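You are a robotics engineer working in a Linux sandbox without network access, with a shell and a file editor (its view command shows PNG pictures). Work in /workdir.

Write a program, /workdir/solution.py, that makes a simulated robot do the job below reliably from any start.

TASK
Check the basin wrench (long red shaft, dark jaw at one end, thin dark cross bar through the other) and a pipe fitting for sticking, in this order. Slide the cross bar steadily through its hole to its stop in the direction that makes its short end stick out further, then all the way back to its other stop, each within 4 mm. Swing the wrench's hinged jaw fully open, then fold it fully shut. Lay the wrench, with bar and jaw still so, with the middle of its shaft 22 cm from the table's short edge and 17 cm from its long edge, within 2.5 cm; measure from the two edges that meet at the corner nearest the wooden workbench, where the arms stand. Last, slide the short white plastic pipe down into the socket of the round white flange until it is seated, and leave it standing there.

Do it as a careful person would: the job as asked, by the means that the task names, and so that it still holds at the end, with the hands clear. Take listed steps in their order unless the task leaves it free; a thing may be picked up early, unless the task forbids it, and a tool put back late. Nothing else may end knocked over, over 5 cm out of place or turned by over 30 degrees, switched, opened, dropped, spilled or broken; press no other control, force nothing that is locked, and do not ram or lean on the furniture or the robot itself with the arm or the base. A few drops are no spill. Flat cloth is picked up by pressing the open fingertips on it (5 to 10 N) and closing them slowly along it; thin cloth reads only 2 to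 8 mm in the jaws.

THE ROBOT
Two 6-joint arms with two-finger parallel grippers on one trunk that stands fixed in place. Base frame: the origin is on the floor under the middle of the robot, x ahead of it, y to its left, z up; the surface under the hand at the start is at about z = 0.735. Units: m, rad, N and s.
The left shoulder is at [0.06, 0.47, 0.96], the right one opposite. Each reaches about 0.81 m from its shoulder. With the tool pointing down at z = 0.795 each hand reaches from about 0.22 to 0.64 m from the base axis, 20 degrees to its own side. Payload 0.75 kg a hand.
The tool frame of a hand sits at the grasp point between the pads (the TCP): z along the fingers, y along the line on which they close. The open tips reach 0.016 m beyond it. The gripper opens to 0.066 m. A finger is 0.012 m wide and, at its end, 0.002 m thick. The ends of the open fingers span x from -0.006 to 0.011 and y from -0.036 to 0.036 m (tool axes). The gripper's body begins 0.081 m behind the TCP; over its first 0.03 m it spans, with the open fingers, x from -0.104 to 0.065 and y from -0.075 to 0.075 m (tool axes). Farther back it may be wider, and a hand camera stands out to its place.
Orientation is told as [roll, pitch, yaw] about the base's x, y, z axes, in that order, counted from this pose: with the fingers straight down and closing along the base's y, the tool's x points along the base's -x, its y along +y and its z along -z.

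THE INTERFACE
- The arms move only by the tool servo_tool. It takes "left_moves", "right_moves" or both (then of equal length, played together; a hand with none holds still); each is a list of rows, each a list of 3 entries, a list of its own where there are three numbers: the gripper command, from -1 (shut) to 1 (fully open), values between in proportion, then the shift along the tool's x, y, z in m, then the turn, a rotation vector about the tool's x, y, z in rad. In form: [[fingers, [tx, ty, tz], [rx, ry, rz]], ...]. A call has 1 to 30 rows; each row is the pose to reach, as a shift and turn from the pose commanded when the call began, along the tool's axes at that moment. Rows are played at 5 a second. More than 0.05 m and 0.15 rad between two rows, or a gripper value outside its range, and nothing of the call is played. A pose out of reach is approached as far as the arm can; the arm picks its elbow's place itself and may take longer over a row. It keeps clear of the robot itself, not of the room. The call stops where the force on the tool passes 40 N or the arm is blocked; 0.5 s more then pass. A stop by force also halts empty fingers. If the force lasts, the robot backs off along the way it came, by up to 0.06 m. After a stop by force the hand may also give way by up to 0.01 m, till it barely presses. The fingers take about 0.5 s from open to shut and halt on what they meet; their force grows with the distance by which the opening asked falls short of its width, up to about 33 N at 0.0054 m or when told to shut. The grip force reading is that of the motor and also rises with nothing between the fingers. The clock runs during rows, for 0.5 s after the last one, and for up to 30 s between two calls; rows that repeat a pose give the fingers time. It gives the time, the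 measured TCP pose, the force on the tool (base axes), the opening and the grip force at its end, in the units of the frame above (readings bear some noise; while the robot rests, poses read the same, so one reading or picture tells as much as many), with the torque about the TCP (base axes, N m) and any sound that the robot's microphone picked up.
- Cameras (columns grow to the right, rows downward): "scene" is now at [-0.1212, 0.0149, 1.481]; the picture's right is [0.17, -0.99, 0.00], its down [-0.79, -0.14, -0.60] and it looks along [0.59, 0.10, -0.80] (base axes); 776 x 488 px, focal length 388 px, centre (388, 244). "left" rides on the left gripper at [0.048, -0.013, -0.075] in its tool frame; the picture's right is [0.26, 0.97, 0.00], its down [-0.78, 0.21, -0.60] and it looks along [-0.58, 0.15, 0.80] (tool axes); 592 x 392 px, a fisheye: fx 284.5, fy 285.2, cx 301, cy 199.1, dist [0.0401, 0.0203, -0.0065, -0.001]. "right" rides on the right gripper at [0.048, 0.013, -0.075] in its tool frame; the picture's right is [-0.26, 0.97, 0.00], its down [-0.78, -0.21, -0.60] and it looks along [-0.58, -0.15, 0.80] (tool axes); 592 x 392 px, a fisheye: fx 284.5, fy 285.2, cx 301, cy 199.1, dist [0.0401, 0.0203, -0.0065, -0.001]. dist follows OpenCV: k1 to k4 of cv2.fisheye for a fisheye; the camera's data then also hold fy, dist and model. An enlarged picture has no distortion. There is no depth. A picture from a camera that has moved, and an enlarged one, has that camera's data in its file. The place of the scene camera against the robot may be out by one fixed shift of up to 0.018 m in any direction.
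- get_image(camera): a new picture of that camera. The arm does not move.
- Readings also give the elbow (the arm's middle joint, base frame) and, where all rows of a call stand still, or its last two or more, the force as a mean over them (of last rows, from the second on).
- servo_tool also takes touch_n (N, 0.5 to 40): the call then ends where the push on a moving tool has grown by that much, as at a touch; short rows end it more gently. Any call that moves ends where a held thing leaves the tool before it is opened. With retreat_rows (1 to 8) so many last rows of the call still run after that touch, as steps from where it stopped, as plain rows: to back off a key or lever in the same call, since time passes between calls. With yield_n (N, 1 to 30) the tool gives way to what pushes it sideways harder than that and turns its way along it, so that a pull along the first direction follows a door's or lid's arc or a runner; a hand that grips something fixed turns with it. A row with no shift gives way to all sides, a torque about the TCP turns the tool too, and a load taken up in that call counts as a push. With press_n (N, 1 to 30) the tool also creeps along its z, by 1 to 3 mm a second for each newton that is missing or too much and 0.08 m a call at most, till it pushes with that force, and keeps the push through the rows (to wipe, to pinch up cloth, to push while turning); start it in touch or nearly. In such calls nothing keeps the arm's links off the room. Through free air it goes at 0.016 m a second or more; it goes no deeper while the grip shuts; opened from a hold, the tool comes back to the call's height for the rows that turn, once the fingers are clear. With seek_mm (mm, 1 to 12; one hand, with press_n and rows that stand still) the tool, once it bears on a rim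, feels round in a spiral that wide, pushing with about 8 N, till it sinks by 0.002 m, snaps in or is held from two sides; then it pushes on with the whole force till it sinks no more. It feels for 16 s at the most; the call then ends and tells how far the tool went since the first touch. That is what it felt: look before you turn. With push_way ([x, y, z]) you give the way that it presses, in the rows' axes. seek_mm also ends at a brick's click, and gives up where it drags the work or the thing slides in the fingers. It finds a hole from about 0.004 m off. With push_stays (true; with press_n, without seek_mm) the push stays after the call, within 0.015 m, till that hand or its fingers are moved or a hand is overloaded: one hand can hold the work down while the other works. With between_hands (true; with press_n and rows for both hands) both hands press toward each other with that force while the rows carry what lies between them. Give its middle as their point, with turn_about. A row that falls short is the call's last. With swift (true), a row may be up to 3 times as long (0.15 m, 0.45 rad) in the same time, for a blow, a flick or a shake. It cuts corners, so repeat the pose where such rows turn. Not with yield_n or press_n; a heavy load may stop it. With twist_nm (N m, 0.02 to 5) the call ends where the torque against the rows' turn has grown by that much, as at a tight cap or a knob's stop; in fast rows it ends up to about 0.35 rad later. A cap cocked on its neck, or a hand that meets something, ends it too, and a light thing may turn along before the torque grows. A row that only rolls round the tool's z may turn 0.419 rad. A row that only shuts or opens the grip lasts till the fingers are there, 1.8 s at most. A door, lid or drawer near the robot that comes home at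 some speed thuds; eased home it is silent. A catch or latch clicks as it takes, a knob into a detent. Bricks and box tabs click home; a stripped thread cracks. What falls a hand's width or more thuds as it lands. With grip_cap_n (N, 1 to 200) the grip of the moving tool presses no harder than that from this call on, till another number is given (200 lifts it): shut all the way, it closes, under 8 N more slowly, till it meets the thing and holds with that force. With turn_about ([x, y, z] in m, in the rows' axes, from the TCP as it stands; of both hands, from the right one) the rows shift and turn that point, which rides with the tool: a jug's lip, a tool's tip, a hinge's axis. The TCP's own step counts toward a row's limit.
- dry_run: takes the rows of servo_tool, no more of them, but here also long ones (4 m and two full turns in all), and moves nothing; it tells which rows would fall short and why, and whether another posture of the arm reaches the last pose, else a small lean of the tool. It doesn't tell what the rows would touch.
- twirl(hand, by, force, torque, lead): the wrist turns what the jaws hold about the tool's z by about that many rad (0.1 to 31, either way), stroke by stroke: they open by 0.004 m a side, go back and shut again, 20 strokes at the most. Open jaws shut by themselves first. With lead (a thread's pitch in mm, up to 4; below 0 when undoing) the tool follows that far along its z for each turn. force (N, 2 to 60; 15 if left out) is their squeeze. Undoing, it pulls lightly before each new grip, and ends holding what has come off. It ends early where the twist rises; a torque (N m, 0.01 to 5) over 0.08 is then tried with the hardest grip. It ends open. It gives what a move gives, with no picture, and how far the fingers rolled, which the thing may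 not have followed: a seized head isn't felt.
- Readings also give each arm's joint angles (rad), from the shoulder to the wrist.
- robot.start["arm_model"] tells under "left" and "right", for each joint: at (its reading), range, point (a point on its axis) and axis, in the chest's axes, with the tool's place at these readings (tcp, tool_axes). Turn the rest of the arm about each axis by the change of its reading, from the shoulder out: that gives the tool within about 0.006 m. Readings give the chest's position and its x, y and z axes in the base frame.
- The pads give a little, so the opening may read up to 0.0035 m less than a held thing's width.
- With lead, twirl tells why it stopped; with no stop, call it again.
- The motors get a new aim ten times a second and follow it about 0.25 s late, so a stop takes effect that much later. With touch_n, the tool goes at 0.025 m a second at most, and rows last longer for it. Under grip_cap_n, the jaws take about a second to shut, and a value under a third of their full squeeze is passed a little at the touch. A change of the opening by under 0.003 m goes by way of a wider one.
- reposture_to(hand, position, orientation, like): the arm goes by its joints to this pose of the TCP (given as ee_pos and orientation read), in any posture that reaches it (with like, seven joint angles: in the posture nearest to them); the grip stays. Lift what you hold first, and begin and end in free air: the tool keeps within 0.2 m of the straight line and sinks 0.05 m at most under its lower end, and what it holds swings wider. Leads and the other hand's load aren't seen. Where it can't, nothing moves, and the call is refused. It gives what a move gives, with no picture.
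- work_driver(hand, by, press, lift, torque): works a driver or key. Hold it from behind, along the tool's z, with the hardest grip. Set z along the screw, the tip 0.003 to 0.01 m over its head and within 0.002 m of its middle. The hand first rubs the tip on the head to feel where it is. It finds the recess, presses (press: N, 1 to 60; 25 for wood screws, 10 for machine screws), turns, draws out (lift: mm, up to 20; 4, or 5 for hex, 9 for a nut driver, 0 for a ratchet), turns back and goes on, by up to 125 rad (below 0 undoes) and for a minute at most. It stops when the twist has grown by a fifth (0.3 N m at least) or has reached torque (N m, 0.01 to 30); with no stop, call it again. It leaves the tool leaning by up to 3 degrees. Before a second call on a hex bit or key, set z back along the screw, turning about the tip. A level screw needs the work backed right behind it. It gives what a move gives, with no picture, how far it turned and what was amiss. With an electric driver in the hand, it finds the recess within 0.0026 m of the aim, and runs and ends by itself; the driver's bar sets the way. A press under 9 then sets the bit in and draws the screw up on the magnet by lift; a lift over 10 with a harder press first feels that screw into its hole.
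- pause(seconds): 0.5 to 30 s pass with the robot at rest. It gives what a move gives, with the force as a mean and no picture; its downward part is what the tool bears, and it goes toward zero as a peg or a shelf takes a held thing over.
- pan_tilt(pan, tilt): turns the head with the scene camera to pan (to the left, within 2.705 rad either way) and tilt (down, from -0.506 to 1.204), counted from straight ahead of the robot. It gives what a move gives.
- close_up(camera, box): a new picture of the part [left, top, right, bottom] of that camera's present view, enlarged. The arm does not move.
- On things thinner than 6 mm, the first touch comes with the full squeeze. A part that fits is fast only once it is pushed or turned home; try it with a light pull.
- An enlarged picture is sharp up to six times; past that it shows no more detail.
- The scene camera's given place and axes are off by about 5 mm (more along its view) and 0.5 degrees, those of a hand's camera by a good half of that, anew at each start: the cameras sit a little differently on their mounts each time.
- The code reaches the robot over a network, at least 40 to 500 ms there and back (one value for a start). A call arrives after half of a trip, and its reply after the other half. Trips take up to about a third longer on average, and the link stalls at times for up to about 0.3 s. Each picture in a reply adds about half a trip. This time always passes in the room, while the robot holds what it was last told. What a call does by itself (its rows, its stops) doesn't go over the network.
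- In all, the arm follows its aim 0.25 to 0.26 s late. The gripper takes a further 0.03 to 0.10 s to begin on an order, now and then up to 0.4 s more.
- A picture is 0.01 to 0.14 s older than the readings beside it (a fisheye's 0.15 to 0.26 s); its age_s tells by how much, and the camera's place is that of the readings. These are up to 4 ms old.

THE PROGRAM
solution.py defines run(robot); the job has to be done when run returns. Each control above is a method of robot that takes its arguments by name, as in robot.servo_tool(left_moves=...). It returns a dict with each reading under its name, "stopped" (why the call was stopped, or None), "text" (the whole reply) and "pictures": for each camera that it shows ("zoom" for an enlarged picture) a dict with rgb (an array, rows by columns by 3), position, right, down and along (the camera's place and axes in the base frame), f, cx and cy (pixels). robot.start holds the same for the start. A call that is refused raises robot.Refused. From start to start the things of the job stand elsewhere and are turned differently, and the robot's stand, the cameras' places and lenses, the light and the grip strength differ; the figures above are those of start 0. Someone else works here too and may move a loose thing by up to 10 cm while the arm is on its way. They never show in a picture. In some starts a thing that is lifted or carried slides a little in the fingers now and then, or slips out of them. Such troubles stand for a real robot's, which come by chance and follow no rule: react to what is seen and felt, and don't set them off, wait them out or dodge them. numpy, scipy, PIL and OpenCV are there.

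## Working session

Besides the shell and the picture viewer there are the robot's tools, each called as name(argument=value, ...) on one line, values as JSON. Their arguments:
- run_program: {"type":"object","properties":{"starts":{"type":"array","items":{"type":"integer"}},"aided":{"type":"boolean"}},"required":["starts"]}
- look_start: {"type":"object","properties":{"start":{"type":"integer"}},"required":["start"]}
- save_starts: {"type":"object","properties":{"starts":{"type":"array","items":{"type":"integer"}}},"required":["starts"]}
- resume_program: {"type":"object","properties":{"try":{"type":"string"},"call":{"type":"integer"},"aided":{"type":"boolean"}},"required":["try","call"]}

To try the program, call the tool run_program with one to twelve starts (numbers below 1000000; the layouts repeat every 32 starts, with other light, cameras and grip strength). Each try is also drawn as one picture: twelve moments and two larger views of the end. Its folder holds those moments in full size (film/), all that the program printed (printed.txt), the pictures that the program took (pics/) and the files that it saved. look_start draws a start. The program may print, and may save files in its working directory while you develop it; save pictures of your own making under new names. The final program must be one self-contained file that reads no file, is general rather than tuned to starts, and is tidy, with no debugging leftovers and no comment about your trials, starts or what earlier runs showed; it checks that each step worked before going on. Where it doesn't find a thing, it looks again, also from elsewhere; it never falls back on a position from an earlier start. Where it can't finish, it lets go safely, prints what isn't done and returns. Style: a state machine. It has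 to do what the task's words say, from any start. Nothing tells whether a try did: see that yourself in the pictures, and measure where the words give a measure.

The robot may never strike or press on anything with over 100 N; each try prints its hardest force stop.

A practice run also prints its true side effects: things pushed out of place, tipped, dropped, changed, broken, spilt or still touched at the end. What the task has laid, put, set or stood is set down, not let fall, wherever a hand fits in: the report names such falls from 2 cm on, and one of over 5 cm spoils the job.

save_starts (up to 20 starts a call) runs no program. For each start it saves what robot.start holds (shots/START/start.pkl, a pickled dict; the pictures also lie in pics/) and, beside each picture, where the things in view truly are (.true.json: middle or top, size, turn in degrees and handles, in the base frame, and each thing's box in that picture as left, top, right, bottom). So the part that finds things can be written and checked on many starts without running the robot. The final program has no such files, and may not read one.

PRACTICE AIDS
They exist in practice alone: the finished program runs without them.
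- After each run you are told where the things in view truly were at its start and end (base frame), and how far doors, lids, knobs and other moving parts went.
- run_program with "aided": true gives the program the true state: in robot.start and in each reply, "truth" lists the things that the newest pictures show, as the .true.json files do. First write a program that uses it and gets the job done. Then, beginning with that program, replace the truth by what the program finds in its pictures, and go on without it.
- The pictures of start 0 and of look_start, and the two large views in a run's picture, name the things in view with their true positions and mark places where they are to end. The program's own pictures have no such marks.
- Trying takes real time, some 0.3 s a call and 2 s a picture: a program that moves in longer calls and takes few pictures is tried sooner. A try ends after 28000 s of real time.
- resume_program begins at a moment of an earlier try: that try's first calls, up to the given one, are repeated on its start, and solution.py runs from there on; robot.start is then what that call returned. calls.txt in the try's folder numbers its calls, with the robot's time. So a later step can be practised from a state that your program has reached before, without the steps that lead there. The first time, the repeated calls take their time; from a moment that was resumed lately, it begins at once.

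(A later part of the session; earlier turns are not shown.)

```bash
cd /workdir; cat src/g_job.py
```

```text
# ---------------------------------------------------------------- the job

CALIBRATION_VIEWS = [(0.24, 0, 0, 0), (0.24, 0.9, -0.3, 0), (0.26, 1.2, -0.2, -0.35), (0.22, 0.3, -0.5, 0.3), (0.28, -0.3, 0, -0.3),
                     (0.24, -1.0, -0.2, 0.3), (0.22, -0.8, -0.4, 0), (0.26, 0, -0.6, 0)]
CAMERA_LIFTS = (0, 0.016, -0.016, 0.032, -0.032)
SLACK = {SLIDE: 0.002, ANGLE: np.radians(2.3)}
FULLY_OPEN = JAW_TRAVEL - np.radians(3)
BAR_OVERSHOOT, JAW_OVERSHOOT = 0.011, np.radians(4)
BAR_PRESS, TOUCH = 9.0, 3.5
GOAL_SLACK = 0.016
FLANGE_LEEWAY = 0.04
PIPE_BOX = (120, 0, 480, 340)
ENTRY_SHORT, ENTRY_STEP, ENTRY_WEAVE, ENTRY_DEPTH = 0.004, 0.002, 0.03, 0.003
TRIES = 7


class Job:
    """A state machine: each state does a piece of work and returns the next state."""

    def __init__(self, robot):
        self.robot = robot
        self.arms = [Arm(robot, side) for side in ('left', 'right')]
        self.bench = Bench(robot)
        self.wrench, self.flange, self.pipe = self.bench.things
        self.planner = Planner(self.bench, [])
        self.steps = {self.slide_bar_out: 'slide the cross bar out to its stop',
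                      self.slide_bar_back: 'slide the cross bar back to its other stop',
                      self.swing_jaw: 'swing the jaw open and fold it shut',
                      self.lay_wrench: 'lay the wrench at its place',
                      self.check_wrench: 'check that the bar and the jaw have stayed at their stops',
                      self.seat_pipe: 'seat the pipe in the flange'}
        self.done = set()
        self.visits = collections.Counter()
        self.out = list(self.arms)
        self.in_hand = self.held_pipe = self.socket = None
        self.flange_home = None
        self.pipe_may_stand = False

    def run(self):
        self.run_from(self.set_up)  # dev
    def run_from(self, state):  # dev
        state = self.set_up  # final
        while state is not None:
            checkpoint(self, state.__name__)  # dev
            self.visits[state] += 1
            if self.visits[state] > TRIES * (4 if state in (self.survey, self.recover) else 1):
                state = self.give_up
            log('==', state.__name__, report(self.robot))  # dev
            try:
                state = state()
                save_kept()  # dev
            except (Trouble, self.robot.Refused) as trouble:
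                print('Trouble:', trouble)
                save_kept()  # dev
                state = self.recover

    def next_step(self):
        return next((step for step in self.steps if step not in self.done), self.check_all)

    def finish(self, step):
        self.done.add(step)
        self.planner.tried.clear()

    # ------------------------------------------------------------ states

    def set_up(self):
        """Finds the table, the wrench and its goal; each try looks another way."""
        bench = self.bench
        self.park()
        bench.find_table((0.0, 0.3, -0.3)[(self.visits[self.set_up] - 1) % 3])
        tiles = bench.tiles()
        if not any(bench.find(self.wrench, bench.lifted(tiles, lift), bench.middles, 0.25) for lift in CAMERA_LIFTS):
            raise Trouble('the wrench is not found')
        bench.find_goal(tiles)
        bench.find(self.flange, tiles, bench.middles, 0.25)
        bench.map_clutter(tiles)
        return self.calibrate

    def calibrate(self):
        """Calibrates the arms that reach the work, and lines them up with the scene camera by the things that both see."""
        bench = self.bench
        for arm in self.arms:
            if arm in self.planner.arms or norm((bench.goal - arm.shoulder)[:2]) > 0.7:
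                continue
            marks = [(thing, thing.x) for thing in (self.wrench, self.flange) if bench.confirm(thing)]
            target = (bench.goal + self.wrench.x[:3]) / 2
            poses = [arm.viewpoint(target, *view) for view in CALIBRATION_VIEWS]
            views = [self.look_from(arm, T) for T in poses if T is not None]
            self.park()
            if len(views) < 6 or not arm.calibrate(views):
                raise Trouble('the %s arm could not be calibrated' % arm.side)
            self.line_up(arm, views, [thing for thing, x in marks if bench.confirm(thing) and norm((thing.x - x)[:2]) < 0.003])
            self.planner.arms.append(arm)
        return self.survey

    def survey(self):
        """Finds where everything lies now, and whether a laid wrench still lies right."""
        bench = self.bench
        self.park()
        tiles = bench.tiles()
        for thing in bench.things:
            if not (thing is self.pipe and self.pipe_may_stand and self.pipe_stands()):
                self.locate(thing, tiles)
        if self.flange_home is None or self.flange_shift() > FLANGE_LEEWAY + STRAY:
            self.flange_home = self.flange.x
        bench.map_clutter(tiles)
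        if not self.wrench_lies_right():
            self.done -= {self.lay_wrench, self.check_wrench}
        return self.next_step()

    def slide_bar_out(self):
        return self.slide_bar(self.slide_bar_out, BAR_TRAVEL, BAR_TRAVEL + BAR_OVERSHOOT)

    def slide_bar_back(self):
        return self.slide_bar(self.slide_bar_back, 0.0, -BAR_OVERSHOOT)

    def swing_jaw(self):
        """Swings the jaw to its open stop and back in one grip, for it does not stay open by itself."""
        wrench = self.wrench
        plan = self.plan_with_room(lambda x: self.planner.swinging(x, JAW_TRAVEL + JAW_OVERSHOOT))
        arm, T = plan.arm, self.grasp(plan)
        self.in_hand = None
        arm.follow(jaw_stroke(wrench.x, T, JAW_TRAVEL + JAW_OVERSHOOT), free=False)
        log('   stroke', arm.width, report(self.robot))  # dev
        wrench.x[ANGLE] = JAW_TRAVEL
        seen = wrench.track([arm.look()]) or self.bench.confirm(wrench)
        wrench.x[ANGLE] = wrap(yaw_of(arm.pose @ inv(plan.hold)) - wrench.x[3])
        log('   open', seen, np.degrees(wrench.x[ANGLE]).round(1), report(self.robot))  # dev
        opened = seen and self.holds(plan) and wrench.x[ANGLE] > FULLY_OPEN
        arm.follow(jaw_stroke(wrench.x, arm.pose, -JAW_OVERSHOOT), free=False)
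        log('   stroke', arm.width, report(self.robot))  # dev
        if self.ends_at(plan, ANGLE, 0.0) and opened:
            self.finish(self.swing_jaw)
        return self.survey

    def lay_wrench(self):
        """Clears the wrench's place of the pipe and the flange, then carries it there."""
        planner, wrench, flange, pipe = self.planner, self.wrench, self.flange, self.pipe
        self.plan_with_room(planner.lifting)
        _, berth = planner.berth(self.flange_home)
        if berth is None:
            raise Trouble('the wrench cannot be carried to its place')
        log('berth', round(_, 2), ((berth[:2] - self.bench.goal[:2]) * 1000).round(), np.degrees(berth[3]).round())  # dev
        taken = wrench.discs(berth) + [0, 0, 0, 0.006]
        moves = [(wrench, berth)]
        if disc_gap(flange.discs(top=False), taken) < -0.002:
            moves.insert(0, (flange, self.flange_place(taken, pipe)[1]))
            taken = np.vstack([taken, flange.discs(moves[0][1])])
        if disc_gap(pipe.discs(top=False), taken) < 0.002:
            moves.insert(0, (pipe, self.pipe_place(taken)[1]))
        for thing, target in moves:
            self.carry(thing, target)
        self.finish(self.lay_wrench)
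        return self.survey

    def check_wrench(self):
        """Makes sure that the bar and the jaw have stayed at their stops. In doubt, a hand's camera gives a second reading."""
        wrench = self.wrench
        readings = {j: [wrench.x[j]] if wrench.seen[j] else [] for j in SLACK}
        for j, step, point in ((SLIDE, self.slide_bar_back, (-0.115, -0.005, 0)), (ANGLE, self.swing_jaw, (0.13, -0.01, 0))):
            slack = SLACK[j] * (1.0 if self.visits[self.check_wrench] < 3 else 1.7)
            if not readings[j] or readings[j][0] > slack:
                self.inspect(apply(wrench.pose, point), j)
                readings[j].append(wrench.x[j])
            if np.mean(readings[j]) > slack:
                self.done -= {step, self.lay_wrench}
        if self.lay_wrench in self.done:
            self.finish(self.check_wrench)
        return self.next_step()

    def seat_pipe(self):
        """Takes up the pipe, from a better place if need be, and turns it upright by the socket.
        A flange that has left its place is first put back, where that is easy."""
        planner, pipe = self.planner, self.pipe
        if self.flange_shift() > FLANGE_LEEWAY + 0.006:
            cost, place = self.flange_place(NO_DISCS)
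            if cost < 2.0:
                self.carry(self.flange, place)
        plan = planner.seating_cost()(pipe.x)
        if plan.cost > 2.0:
            cost, place = self.pipe_place(NO_DISCS)
            if cost < 1.5 * (plan.cost - 1):
                self.carry(pipe, place)
                return self.seat_pipe
        arm = plan.arm
        self.grasp(plan)
        _, T = planner.seat(arm, plan.hold)
        self.held_pipe, self.socket = held_frame(inv(plan.hold), T), self.flange.x[:3]
        arm.go(self.over(arm.pose), 0.007)
        self.pipe_may_stand = True
        self.turn_pipe(arm, past_socket(T))
        return self.find_socket

    def find_socket(self):
        """Looks at the held pipe, and at the socket past it."""
        arm = self.in_hand[0].arm
        arm.go(past_socket(self.hung(arm, PLATE_TOP)), 0.006)
        view = arm.look(PIPE_BOX)
        keep('held', [view], G=self.held_pipe, tool=arm.pose, socket=self.socket, mount=arm.mount)  # dev
        self.sight_pipe(arm, view)
        self.socket = self.sight_socket(arm, view, 1.25)
        log('   off', ((self.pipe_end(arm) - self.socket - Z * BOSS_TOP) * 1000).round(1), report(self.robot).split('|', 3)[-1])  # dev
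        keep('insert', [view], G=self.held_pipe, tool=arm.pose, socket=self.socket, mount=arm.mount, first=True)  # dev
        return self.enter_socket

    def enter_socket(self):
        """Dips the low edge of the tilted pipe into the socket, and weaves on toward the far wall till the whole end drops in."""
        arm = self.in_hand[0].arm
        for height in (0.015, 0.007, 0.003, 0):
            arm.go(self.hung(arm, BOSS_TOP + height, ENTRY_TILT, ENTRY_SHORT), 0.004, free=height > 0.005)
        for stage in range(5):
            arm.follow([self.hung(arm, BOSS_TOP - ENTRY_DEPTH - 0.0008 * s, ENTRY_TILT, ENTRY_SHORT - s * ENTRY_STEP)
                        @ frame(turn(Z * ENTRY_WEAVE * np.sin(2 * np.pi * s))) for s in stage + np.linspace(0, 1, 9)], free=False)
            log('   weave', ((self.pipe_end(arm) - self.socket - Z * BOSS_TOP) * 1000).round(1), report(self.robot).split('|', 3)[-1])  # dev
            if self.pipe_end(arm)[2] < self.socket[2] + BOSS_TOP - ENTRY_DEPTH:
                break
        self.socket = np.r_[self.pipe_end(arm)[:2], self.socket[2]]
        return self.push_home

    def push_home(self):
        """Sets the pipe upright, slides it down till it bears on its seat, and lets go."""
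        arm = self.in_hand[0].arm
        arm.go(self.hung(arm, BOSS_TOP - 0.01), 0.002, free=False)
        for height, push, slack in ((BOSS_TOP - 0.014, 0, 0.007), (PLATE_TOP, 0.005, 0.005)):
            T = self.hung(arm, height)
            arm.go(raised(T, -push), 0.002, free=False)
            log('   in', (gap(T, arm.pose) * 1000).round(1), report(self.robot))  # dev
            if arm.pose[2, 3] > T[2, 3] + slack:
                arm.go(raised(arm.pose, 0.04), 0.004)
                return self.find_socket
        socket = self.sight_socket(arm, arm.look(PIPE_BOX), 1.1)
        if norm((socket - self.pipe_end(arm))[:2]) > 0.008:
            raise Trouble('the pipe is not in the socket')
        self.flange.x = np.r_[socket[:2], self.flange.x[2:]]
        self.let_go(arm, 0.045, -arm.pose[:3, 2])
        arm.go(raised(arm.pose, 0.07))
        return self.check_all

    def check_all(self):
        """With the hands clear, makes sure that everything holds."""
        self.park()
        if not self.pipe_stands():
            raise Trouble('the pipe is not seated')
        if not (self.bench.confirm(self.wrench) and self.wrench_lies_right()):
            raise Trouble('the wrench is not at its place')
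        print('The job is done.')

    def recover(self):
        self.free_hands()
        if self.bench.goal is None:
            return self.set_up
        return self.survey if self.visits[self.survey] else self.calibrate

    def give_up(self):
        try:
            self.free_hands()
            self.park()
        except (Trouble, self.robot.Refused) as trouble:
            print('Trouble:', trouble)
        print('Not done:', '; '.join(text for step, text in self.steps.items() if step not in self.done) or 'the last check')

    # ------------------------------------------------------------ looking

    def look_from(self, arm, T):
        self.bring(arm, T)
        return arm.look()

    def line_up(self, arm, views, things):
        """Shifts and turns an arm's frame so that it has these things where the scene camera has them."""
        for thing in things:
            keep('track', views, name=thing.name, x=thing.x, radius=0.06)  # dev
            seen = thing.in_depth(views, 0.06)
            if seen is not None:
                arm.base = flat_frame(*thing.x[:3], thing.x[3] - seen[3]) @ frame(p=-seen[:3])
                log('lined up', arm.side, thing.name, ((thing.x - seen)[:4] * 1000).round(1))  # dev
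                return
        raise Trouble('the %s arm could not be lined up with the scene camera' % arm.side)

    def locate(self, thing, tiles):
        """Looks for a thing with the scene camera, then with the hands' all over the table within reach, from its last place outward.
        A faint sighting counts only where there is no clear one."""
        bench, views, middles = self.bench, [], []
        if bench.confirm(thing) or (bench.find(thing, tiles, bench.middles, 0.25) and bench.confirm(thing)):
            return
        last = thing.x[:3]
        targets = [last] * thing.placed + [bench.goal + (dx, dy, 0) for dx in (-0.17, 0, 0.17) for dy in np.arange(-2, 3) * 0.17]
        for target in sorted(targets, key=lambda p: norm((p - last)[:2])):
            arm = min(self.planner.arms, key=lambda a: norm(a.shoulder - target))
            T = arm.viewpoint(target, 0.25) if bench.table.inside(target) > -0.03 else None
            if T is not None:
                views, middles = views + [self.look_from(arm, T)], middles + [target]
                if bench.find(thing, views[-1:], [target], 0.14, 0.1):
                    return
        thing.placed = bench.find(thing, views, middles, 0.14)
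        if not thing.placed:
            raise Trouble('the %s is not found' % thing.name)

    def inspect(self, point, j):
        """Measures the bar or the jaw from close by."""
        wrench = self.wrench
        options = [(arm.cost([T]) + (arm not in self.out), arm, T) for arm in self.planner.arms for yaw in (0, 0.7, -0.7)
                   for T in [arm.viewpoint(point, 0.19, yaw)] if T is not None]
        for _, arm, T in sorted(options, key=first_of)[:3]:
            if wrench.track([self.look_from(arm, T)]) and wrench.seen[j]:
                return
        raise Trouble('the wrench is unclear')

    def others(self, thing):
        """The other things that lie on the table."""
        standing = self.pipe if self.seat_pipe in self.done else None
        return [other for other in self.bench.things if other not in (thing, standing)]

    def strays(self, plan):
        """Those things beside the one in hand that have left their places, with where they are seen now."""
        view = plan.arm.look()
        return [(other, x) for other in self.others(plan.thing) for x in [self.bench.new_place(other, view)] if x is not None]

    def wrench_lies_right(self):
        log('off goal', ((self.wrench.x[:2] - self.bench.goal[:2]) * 1000).round(1))  # dev
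        return norm(self.wrench.x[:2] - self.bench.goal[:2]) < GOAL_SLACK and not self.bench.on_flange(self.wrench.x)

    def flange_shift(self):
        return norm((self.flange.x - self.flange_home)[:2])

    def pipe_stands(self):
        """Tells, and keeps in mind, whether the scene camera shows the pipe seated."""
        flange = self.flange
        view = self.bench.look(flange.x, 0.14)
        keep('stands', [view], x=flange.x)  # dev
        self.done.discard(self.seat_pipe)
        for dx, dy in itertools.product((0, -0.006, 0.006), repeat=2):
            fit = Fit([view], STANDING, standing_poses, np.r_[flange.x[:2] + (dx, dy), 0, 0, 0], STANDING_SPREAD, flange.reaches)
            log('   stands', (fit.x * 1000).round(1), [round(float(fit.support(b)), 2) for b in range(3)])  # dev
            if fit.support(0) > 0.5 and fit.support(2) > 0.85 and abs(fit.x[2]) < 0.003:
                self.done.add(self.seat_pipe)
                self.pipe.x = np.r_[fit.x[:2], self.pipe.x[2:]]
                return True
        return False

    # ------------------------------------------------------------ moving

    def bring(self, arm, T):
        """Takes an empty hand to a pose, with the other arm out of the way."""
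        self.park(but=arm)
        far = arm not in self.out
        self.out = [arm]
        arm.travel(T, 0.22 if far else 0.14 if self.pipe_may_stand else TALL_CLUTTER + 0.005)

    def park(self, but=None):
        for arm in [arm for arm in self.out if arm is not but]:
            arm.travel(frame(DOWN, (0.3, np.sign(arm.shoulder[1]) * 0.55, 1.05)), 0.25)
            self.out.remove(arm)

    def approach(self, plan):
        """Hovers over a grip till the hand's camera shows that the thing lies still under it. Gives the grip's pose.
        Where the picture is burnt out, the scene camera is believed."""
        if plan.arm is None:
            raise Trouble('no hand can take a grip that is needed')
        arm, thing = plan.arm, plan.thing
        T = thing.poses(thing.x)[plan.part] @ plan.hold
        log('plan', thing.name, plan.part, round(plan.cost, 2), arm.side, np.degrees(arm.joint_path([T])[0]).round())  # dev
        self.planner.tried.append((arm, T))
        for _ in range(5):
            view = self.look_from(arm, raised(T, HOVER))
            if not thing.track([view]) and not thing.lost_in_glare(view):
                thing.missed()
                raise Trouble('the %s is not where it was' % thing.name)
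            last, T = T, thing.poses(thing.x)[plan.part] @ plan.hold
            if norm(gap(last, T)[:3]) < 0.005:
                return T
        thing.missed()
        raise Trouble('the %s does not lie still' % thing.name)

    def grasp(self, plan):
        """Comes down on a grip, eases off the table if the fingertips bear on it, and shuts them. Gives the pose of the grip as taken."""
        arm, T = plan.arm, self.approach(plan)
        arm.grip(plan.grip.opening)
        arm.go(raised(T, 0.03))
        bearings = []
        for height in (0.02, 0.01, 0):
            bearings.append(arm.bearing)
            arm.go(raised(T, height), 0.005, free=height > 0)
            if arm.pose[2, 3] - T[2, 3] > height + 0.003:
                arm.go(raised(T, height - 0.001), free=False)
            log('   down', (gap(raised(T, height), arm.pose) * 1000).round(1))  # dev
            if arm.pose[2, 3] - T[2, 3] > height + 0.0045:
                raise Trouble('the fingers came down on something')
        if arm.bearing > np.mean(bearings) + TOUCH:
            log('   touch', bearings, arm.bearing)  # dev
            arm.go(raised(T, arm.pose[2, 3] - T[2, 3] + 0.0015))
        arm.grip(0)
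        log('   held', arm.width, (gap(T, arm.pose) * 1000).round(1), report(self.robot))  # dev
        if not self.holds(plan):
            plan.thing.missed()
            raise Trouble('the fingers missed the %s' % plan.thing.name)
        if self.strays(plan):
            self.planner.tried.pop()
            raise Trouble('something near the %s has been moved' % plan.thing.name)
        self.in_hand = plan, raised(T, arm.pose[2, 3] - T[2, 3])
        return self.in_hand[1]

    def let_go(self, arm, opening, way=Z):
        arm.relax()
        arm.grip(opening)
        self.in_hand = None
        arm.go(shifted(arm.pose, way * HOVER), 0.012)
        arm.grip(OPEN)

    def holds(self, plan):
        return abs(plan.arm.width - plan.grip.width) < 0.004

    def slide_bar(self, step, stop, beyond):
        """Slides the bar against a stop in one even stroke, pressing it down lightly so that the wrench stays put."""
        wrench = self.wrench
        plan = self.plan_with_room(lambda x: self.planner.sliding(x, beyond))
        T = self.grasp(plan)
        self.in_hand = None
        pressed = raised(T, -plan.arm.give(BAR_PRESS))
        log('   press', round(plan.arm.give(BAR_PRESS) * 1000, 1))  # dev
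        plan.arm.follow([pressed] * 2 + bar_stroke(wrench.x, pressed, beyond), free=False)
        log('   stroke', (gap(bar_stroke(wrench.x, T, beyond)[-1], plan.arm.pose) * 1000).round(1), plan.arm.width, report(self.robot))  # dev
        if self.ends_at(plan, SLIDE, stop):
            self.finish(step)
        return self.next_step()

    def ends_at(self, plan, j, stop):
        """Lets go of the bar or the jaw, and tells whether it is seen at this stop."""
        wrench, point = self.wrench, plan.arm.pose[:3, 3]
        wrench.x[j] = stop
        self.let_go(plan.arm, plan.grip.opening)
        if not (wrench.track([plan.arm.look()]) and wrench.seen[j]):
            self.inspect(point, j)
        return (wrench.x[j] > stop - SLACK[j]) if stop else (wrench.x[j] < SLACK[j])

    def plan_with_room(self, plan_at):
        """The plan for some work on the wrench. Where that is cramped, it is first carried to a better place, well off its goal."""
        wrench, planner = self.wrench, self.planner
        plan = plan_at(wrench.x)
        if plan.cost > 1.8:
            options = [x for x in planner.places(wrench, wrench.x, 0.2, 0.02, 0.7) if norm(x[:2] - self.bench.goal[:2]) > 0.045]
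            cost, place = planner.free_place(wrench, options, NO_DISCS, lambda x: plan_at(x).cost,
                                             lambda x: 0.4 * planner.swinging(x, JAW_TRAVEL).cost, lambda x: 0.3 * planner.lifting(x).cost)
            log('room', round(plan.cost, 2), round(cost, 2), place)  # dev
            if cost < plan.cost - 0.2:
                self.carry(wrench, place)
                return plan_at(wrench.x)
        return plan

    def flange_place(self, avoid, *but):
        options = self.planner.places(self.flange, self.flange_home, FLANGE_LEEWAY, 0.004, 0)
        return self.planner.free_place(self.flange, options, avoid, but=but, margin=0, home=self.flange_home)

    def pipe_place(self, avoid):
        seating = self.planner.seating_cost()
        options = self.planner.places(self.pipe, self.pipe.x, 0.26, 0.02, 1.5)
        return self.planner.free_place(self.pipe, options, avoid, lambda x: seating(x).cost)

    def carry(self, thing, target):
        """Carries a thing low over the table and sets it down."""
        if target is None:
            raise Trouble('there is no place for the %s' % thing.name)
        plan = self.planner.carrying(thing, target)
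        arm, T = plan.arm, self.grasp(plan)
        _, lift = self.planner.passage(thing, target, self.planner.passages(thing, target), arm, T)
        way = carried(thing, target, T, 0.01 if lift else 0.004, 0.05)
        E = way[-1]
        if lift:
            arm.weight = thing.weight
            arm.go(raised(T, LOW_LIFT), 0.005)
            log('   lifted', lift, (gap(raised(T, LOW_LIFT), arm.pose) * 1000).round(1), report(self.robot))  # dev
            if arm.pose[2, 3] < T[2, 3] + LOW_LIFT / 2:
                arm.strength = arm.moment(arm.q + arm.zero, thing.weight) - 0.4
                raise Trouble('the %s is too heavy at this reach' % thing.name)
            arm.go(raised(T, lift), 0.006)
        arm.follow([raised(P, lift) for P in way], free=lift > 0)
        log('   carried', (gap(raised(E, lift), arm.pose) * 1000).round(1), arm.width, report(self.robot))  # dev
        if not self.holds(plan):
            raise Trouble('the %s has slipped in the fingers' % thing.name)
        if norm(gap(raised(E, lift), arm.pose)[:2]) > 0.012:
            self.planner.blocked.append((thing, lift))
            raise Trouble('the %s caught on something' % thing.name)
        if lift and any(disc_gap(thing.discs(target, top=False), other.discs(x)) < -0.002 for other, x in self.strays(plan)):
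            arm.go(raised(E, BOSS_LIFT), 0.006)
            raise Trouble('something has come to lie in the place for the %s' % thing.name)
        self.in_hand = plan, E
        arm.go(raised(E, min(lift, 0.007)), 0.004, free=lift > 0)
        arm.go(raised(E, -0.002), 0.0025, free=False)
        log('   set', (gap(E, arm.pose) * 1000).round(1), report(self.robot))  # dev
        self.let_go(arm, plan.grip.opening)
        thing.x = np.r_[target[:4], thing.x[4:]]
        if not thing.track([arm.look()]):
            raise Trouble('the %s is not where it was set down' % thing.name)

    def over(self, T):
        """The pose above a grip of the lying pipe from which it can be turned upright."""
        return raised(T, max(0.035, self.bench.headroom(apply(T @ self.held_pipe, PIPE_SKIN)).max()))

    def turn_pipe(self, arm, T):
        arm.travel(T, 0.045, apply(self.held_pipe, PIPE_SKIN), self.bench.headroom)

    def pipe_end(self, arm):
        return apply(arm.pose @ self.held_pipe, X * PIPE_LENGTH / 2)

    def hung(self, arm, height, tilt=0.0, short=0.0):
        """The tool's pose at which the held pipe's lower end is at this height over the flange's origin.
        The pipe may lean away from the hand, and its end fall short of the middle."""
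        T, ahead = arm.pose, heading(arm.pose)
        T = frame(turn(np.cross(Z, ahead) * tilt) @ turn(np.cross((T @ self.held_pipe)[:3, 0], -Z)) @ T[:3, :3], T[:3, 3])
        return shifted(T, self.socket + Z * height - ahead * short - apply(T @ self.held_pipe, X * PIPE_LENGTH / 2))

    def sight_pipe(self, arm, view):
        """Corrects the pipe's pose in the tool's frame. The pads centre it, but it may have slid or tipped between them."""
        view = copy.copy(view)
        view.pose, view.features = arm.mount, edge_features(view.rgb, 0.5)

        def poses(x):
            return [swung(self.held_pipe, PADS, Y * x[3]) @ frame(turn(Z * x[4]), x[:3])]

        def fit(along, tilt, play):
            return Fit([view], Pipe.bodies, poses, [along, 0, 0, tilt, 0], [0.003, 0.0006, 0.002, play, 0.01], FINE_REACHES[1:])

        firm = [fit(along, 0, 0) for along in np.arange(-7, 8) * 0.002]
        tipped = [fit(along, tilt, 0.03) for along in np.arange(-4, 5) * 0.003 for tilt in np.linspace(-0.65, 0.65, 14)]
        best = max(firm + tipped, key=lambda f: f.support() - 0.4 * min(abs(f.x[3]), 0.3) - 3 * abs(f.x[0]))
        log('   pipe', (best.x * 1000).round(1), round(float(best.support()), 2))  # dev
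        if best.support() < 0.55 or not self.holds(self.in_hand[0]):
            raise Trouble('the pipe is not in the fingers as it should be')
        self.held_pipe = poses(best.x * [1, 0, 1, 1, 0])[0]
        if abs(best.x[3]) > 0.3:
            raise Trouble('the pipe has tipped in the fingers')

    def sight_socket(self, arm, view, least):
        """The flange's place, as this hand sees it past the pipe. Its plate and its boss must have this much support together."""
        flange, pipe_pose = self.flange, view.pose @ inv(arm.mount) @ self.held_pipe
        fit = max((Fit([view], flange.bodies + [Pipe.bodies[0][:1]], lambda x: flange.poses(np.r_[x, 0]) + [pipe_pose],
                       self.socket + (dx, dy, 0), (0.005, 0.005, 0.002), FINE_REACHES)
                   for dx, dy in itertools.product(np.arange(-2, 3) * 0.005, repeat=2)), key=lambda f: f.support(0) + f.support(1))
        log('   socket', ((fit.x - self.socket) * 1000).round(1), [round(float(fit.support(b)), 2) for b in range(2)])  # dev
        if fit.support(0) + fit.support(1) < least:
            raise Trouble('the flange is not where it was')
        return fit.x

    def free_hands(self):
        """Sets down what a hand holds, opens the fingers and lifts them clear."""
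        held, self.in_hand = self.in_hand, None
        if held is not None and held[0].arm.width > held[0].grip.width - 0.004:
            plan, T = held
            arm = plan.arm
            if plan.thing is self.pipe and (arm.pose @ inv(plan.hold))[2, 2] < 0.8:
                arm.go(raised(arm.pose, 0.04), 0.005)
                self.turn_pipe(arm, self.over(T))
            arm.go(raised(T, max(0.0, arm.pose[2, 3] - T[2, 3])), 0.01)
            arm.go(T, 0.003, free=False)
        for arm in self.out:
            if arm.fingers < 1:
                self.let_go(arm, max(arm.width + 0.015, 0.03))


def held_frame(G, T):
    """The held pipe's pose in the tool's frame, with +x toward the end that is down at the tool's pose T, and y along the tool's."""
    axis = G[:3, 0] * -np.sign((T @ G)[2, 0])
    return frame(np.array([axis, Y, np.cross(axis, Y)]).T, G[:3, 3])


def run(robot):
    robot = Spy(robot)  # dev
    Job(robot).run()
```

View /workdir/runs/094_start556/film.png

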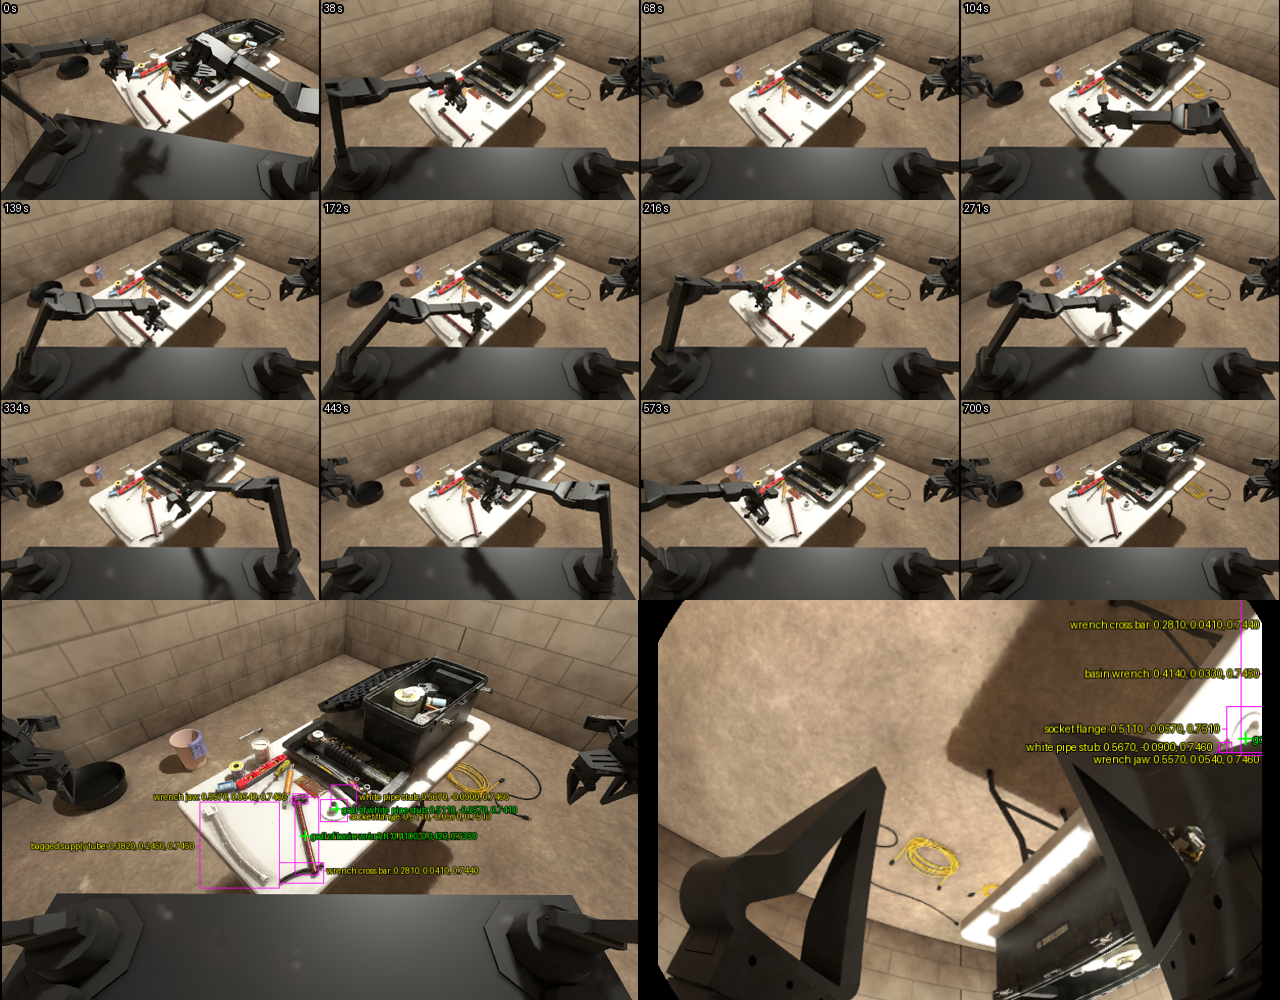

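```bash
cd /workdir; ls runs/094_start556/pics | grep png | tr '\n' ' '; echo; cut -c1-220 runs/094_start556/calls.txt | sed -n '190,345p'
```

```text
000_left.png 000_right.png 000_scene.png 005_zoom.png 006_zoom.png 007_zoom.png 008_zoom.png 009_zoom.png 011_zoom.png 013_zoom.png 016_zoom.png 018_zoom.png 021_zoom.png 023_zoom.png 026_zoom.png 028_zoom.png 031_zoom.png 033_zoom.png 036_zoom.png 037_zoom.png 039_zoom.png 040_zoom.png 043_zoom.png 045_zoom.png 048_zoom.png 050_zoom.png 053_zoom.png 055_zoom.png 058_zoom.png 060_zoom.png 063_zoom.png 064_zoom.png 065_zoom.png 067_zoom.png 068_zoom.png 069_zoom.png 070_zoom.png 071_zoom.png 074_zoom.png 082_zoom.png 083_zoom.png 085_zoom.png 092_zoom.png 095_zoom.png 103_zoom.png 104_zoom.png 105_zoom.png 112_zoom.png 115_zoom.png 122_zoom.png 123_zoom.png 125_zoom.png 127_zoom.png 134_zoom.png 137_zoom.png 138_zoom.png 139_zoom.png 140_zoom.png 141_zoom.png 142_zoom.png 144_zoom.png 153_zoom.png 154_zoom.png 155_zoom.png 160_zoom.png 161_zoom.png 162_zoom.png 170_zoom.png 173_zoom.png 174_zoom.png 175_zoom.png 176_zoom.png 177_zoom.png 178_zoom.png 181_zoom.png 189_zoom.png 190_zoom.png 191_zoom.png 196_zoom.png 197_zoom.png 198_zoom.png 205_zoom.png 207_zoom.png 215_zoom.png 216_zoom.png 217_zoom.png 225_zoom.png 226_zoom.png 227_zoom.png 228_zoom.png 229_zoom.png 230_zoom.png 233_zoom.png 240_zoom.png 241_zoom.png 242_zoom.png 247_zoom.png 256_zoom.png 265_zoom.png 266_zoom.png 267_zoom.png 268_zoom.png 269_zoom.png 270_zoom.png 271_zoom.png 272_zoom.png 275_zoom.png 277_zoom.png 280_zoom.png 282_zoom.png 286_zoom.png 289_zoom.png 291_zoom.png 293_zoom.png 295_zoom.png 298_zoom.png 299_zoom.png 300_zoom.png 301_zoom.png 302_zoom.png 303_zoom.png 304_zoom.png 306_zoom.png 308_zoom.png 311_zoom.png 313_zoom.png 324_zoom.png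 325_zoom.png 326_zoom.png 327_zoom.png 328_zoom.png 329_zoom.png 330_zoom.png 333_zoom.png 335_zoom.png 337_zoom.png 349_zoom.png 350_zoom.png 351_zoom.png 352_zoom.png 353_zoom.png 354_zoom.png 355_zoom.png 357_zoom.png 359_zoom.png 362_zoom.png 364_zoom.png 375_zoom.png 376_zoom.png 377_zoom.png 378_zoom.png 379_zoom.png 380_zoom.png 381_zoom.png 383_zoom.png 386_zoom.png 
190 361.8 s servo_tool
191 361.9 s close_up
192 362.2 s close_up
193 362.5 s close_up
194 362.9 s close_up
195 363.9 s close_up
196 364.4 s close_up
197 372.0 s servo_tool
198 372.2 s close_up
199 374.5 s servo_tool
200 375.8 s servo_tool
201 377.1 s servo_tool
202 378.4 s servo_tool
203 379.9 s servo_tool
204 381.6 s servo_tool
205 382.0 s close_up
206 382.3 s close_up
207 382.9 s close_up
208 385.4 s servo_tool
209 392.1 s servo_tool
210 393.2 s servo_tool
211 393.4 s close_up
212 397.1 s servo_tool
213 398.4 s servo_tool
214 399.7 s servo_tool
215 400.9 s servo_tool
216 403.6 s servo_tool
217 406.5 s servo_tool
218 407.9 s servo_tool
219 410.7 s servo_tool
220 410.9 s close_up
221 412.4 s servo_tool
222 414.5 s servo_tool
223 416.4 s servo_tool
224 418.9 s servo_tool
225 420.9 s servo_tool
226 427.6 s servo_tool
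227 429.9 s servo_tool
228 430.0 s close_up
229 430.5 s close_up
230 430.8 s close_up
231 431.1 s close_up
232 431.4 s close_up
233 432.5 s close_up
234 432.9 s close_up
235 433.4 s close_up
236 442.6 s servo_tool
237 442.8 s close_up
238 445.5 s servo_tool
239 445.7 s close_up
240 450.6 s servo_tool
241 455.1 s servo_tool
242 455.3 s close_up
243 458.4 s servo_tool
244 458.6 s close_up
245 464.0 s servo_tool
246 468.3 s servo_tool
247 468.5 s close_up
248 473.9 s servo_tool
249 478.4 s servo_tool
250 478.6 s close_up
251 482.0 s servo_tool
252 482.2 s close_up
253 485.4 s servo_tool
254 485.6 s close_up
255 492.4 s servo_tool
256 492.6 s close_up
257 500.0 s servo_tool
258 500.2 s close_up
259 500.6 s close_up
260 500.8 s close_up
261 501.2 s close_up
262 502.2 s close_up
263 502.7 s close_up
264 503.2 s close_up
265 512.0 s servo_tool
266 512.2 s close_up
267 514.9 s servo_tool
268 515.1 s close_up
269 537.2 s servo_tool
270 537.4 s close_up
271 539.6 s servo_tool
272 540.0 s close_up
273 542.1 s servo_tool
274 543.4 s servo_tool
275 544.8 s servo_tool
276 546.1 s servo_tool
277 547.4 s servo_tool
278 549.0 s servo_tool
279 551.6 s servo_tool
280 553.5 s servo_tool
281 555.4 s servo_tool
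282 560.8 s servo_tool
283 561.0 s close_up
284 561.3 s close_up
285 561.6 s close_up
286 561.9 s close_up
287 562.9 s close_up
288 563.4 s close_up
289 563.9 s close_up
290 572.6 s servo_tool
291 572.8 s close_up
292 575.4 s servo_tool
293 575.6 s close_up
294 596.7 s servo_tool
295 596.9 s close_up
296 599.0 s servo_tool
297 600.3 s servo_tool
298 601.8 s servo_tool
299 603.1 s servo_tool
300 604.2 s servo_tool
301 605.3 s servo_tool
302 608.3 s servo_tool
303 610.2 s servo_tool
304 612.7 s servo_tool
305 618.9 s servo_tool
306 619.1 s close_up
307 619.4 s close_up
308 619.7 s close_up
309 620.0 s close_up
310 621.1 s close_up
311 621.6 s close_up
312 622.1 s close_up
313 630.8 s servo_tool
314 631.0 s close_up
315 633.9 s servo_tool
316 634.1 s close_up
317 657.5 s servo_tool
318 657.7 s close_up
319 659.9 s servo_tool
320 660.0 s close_up
321 662.2 s servo_tool
322 663.6 s servo_tool
323 665.1 s servo_tool
324 666.4 s servo_tool
325 667.5 s servo_tool
326 668.6 s servo_tool
327 671.1 s servo_tool
328 673.0 s servo_tool
329 674.5 s servo_tool
330 680.3 s servo_tool
331 680.5 s close_up
332 680.8 s close_up
333 681.1 s close_up
334 681.4 s close_up
335 682.5 s close_up
336 683.0 s close_up
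337 683.4 s close_up
338 692.1 s servo_tool
339 692.2 s close_up
340 694.9 s servo_tool
341 695.1 s close_up
342 699.7 s servo_tool
```

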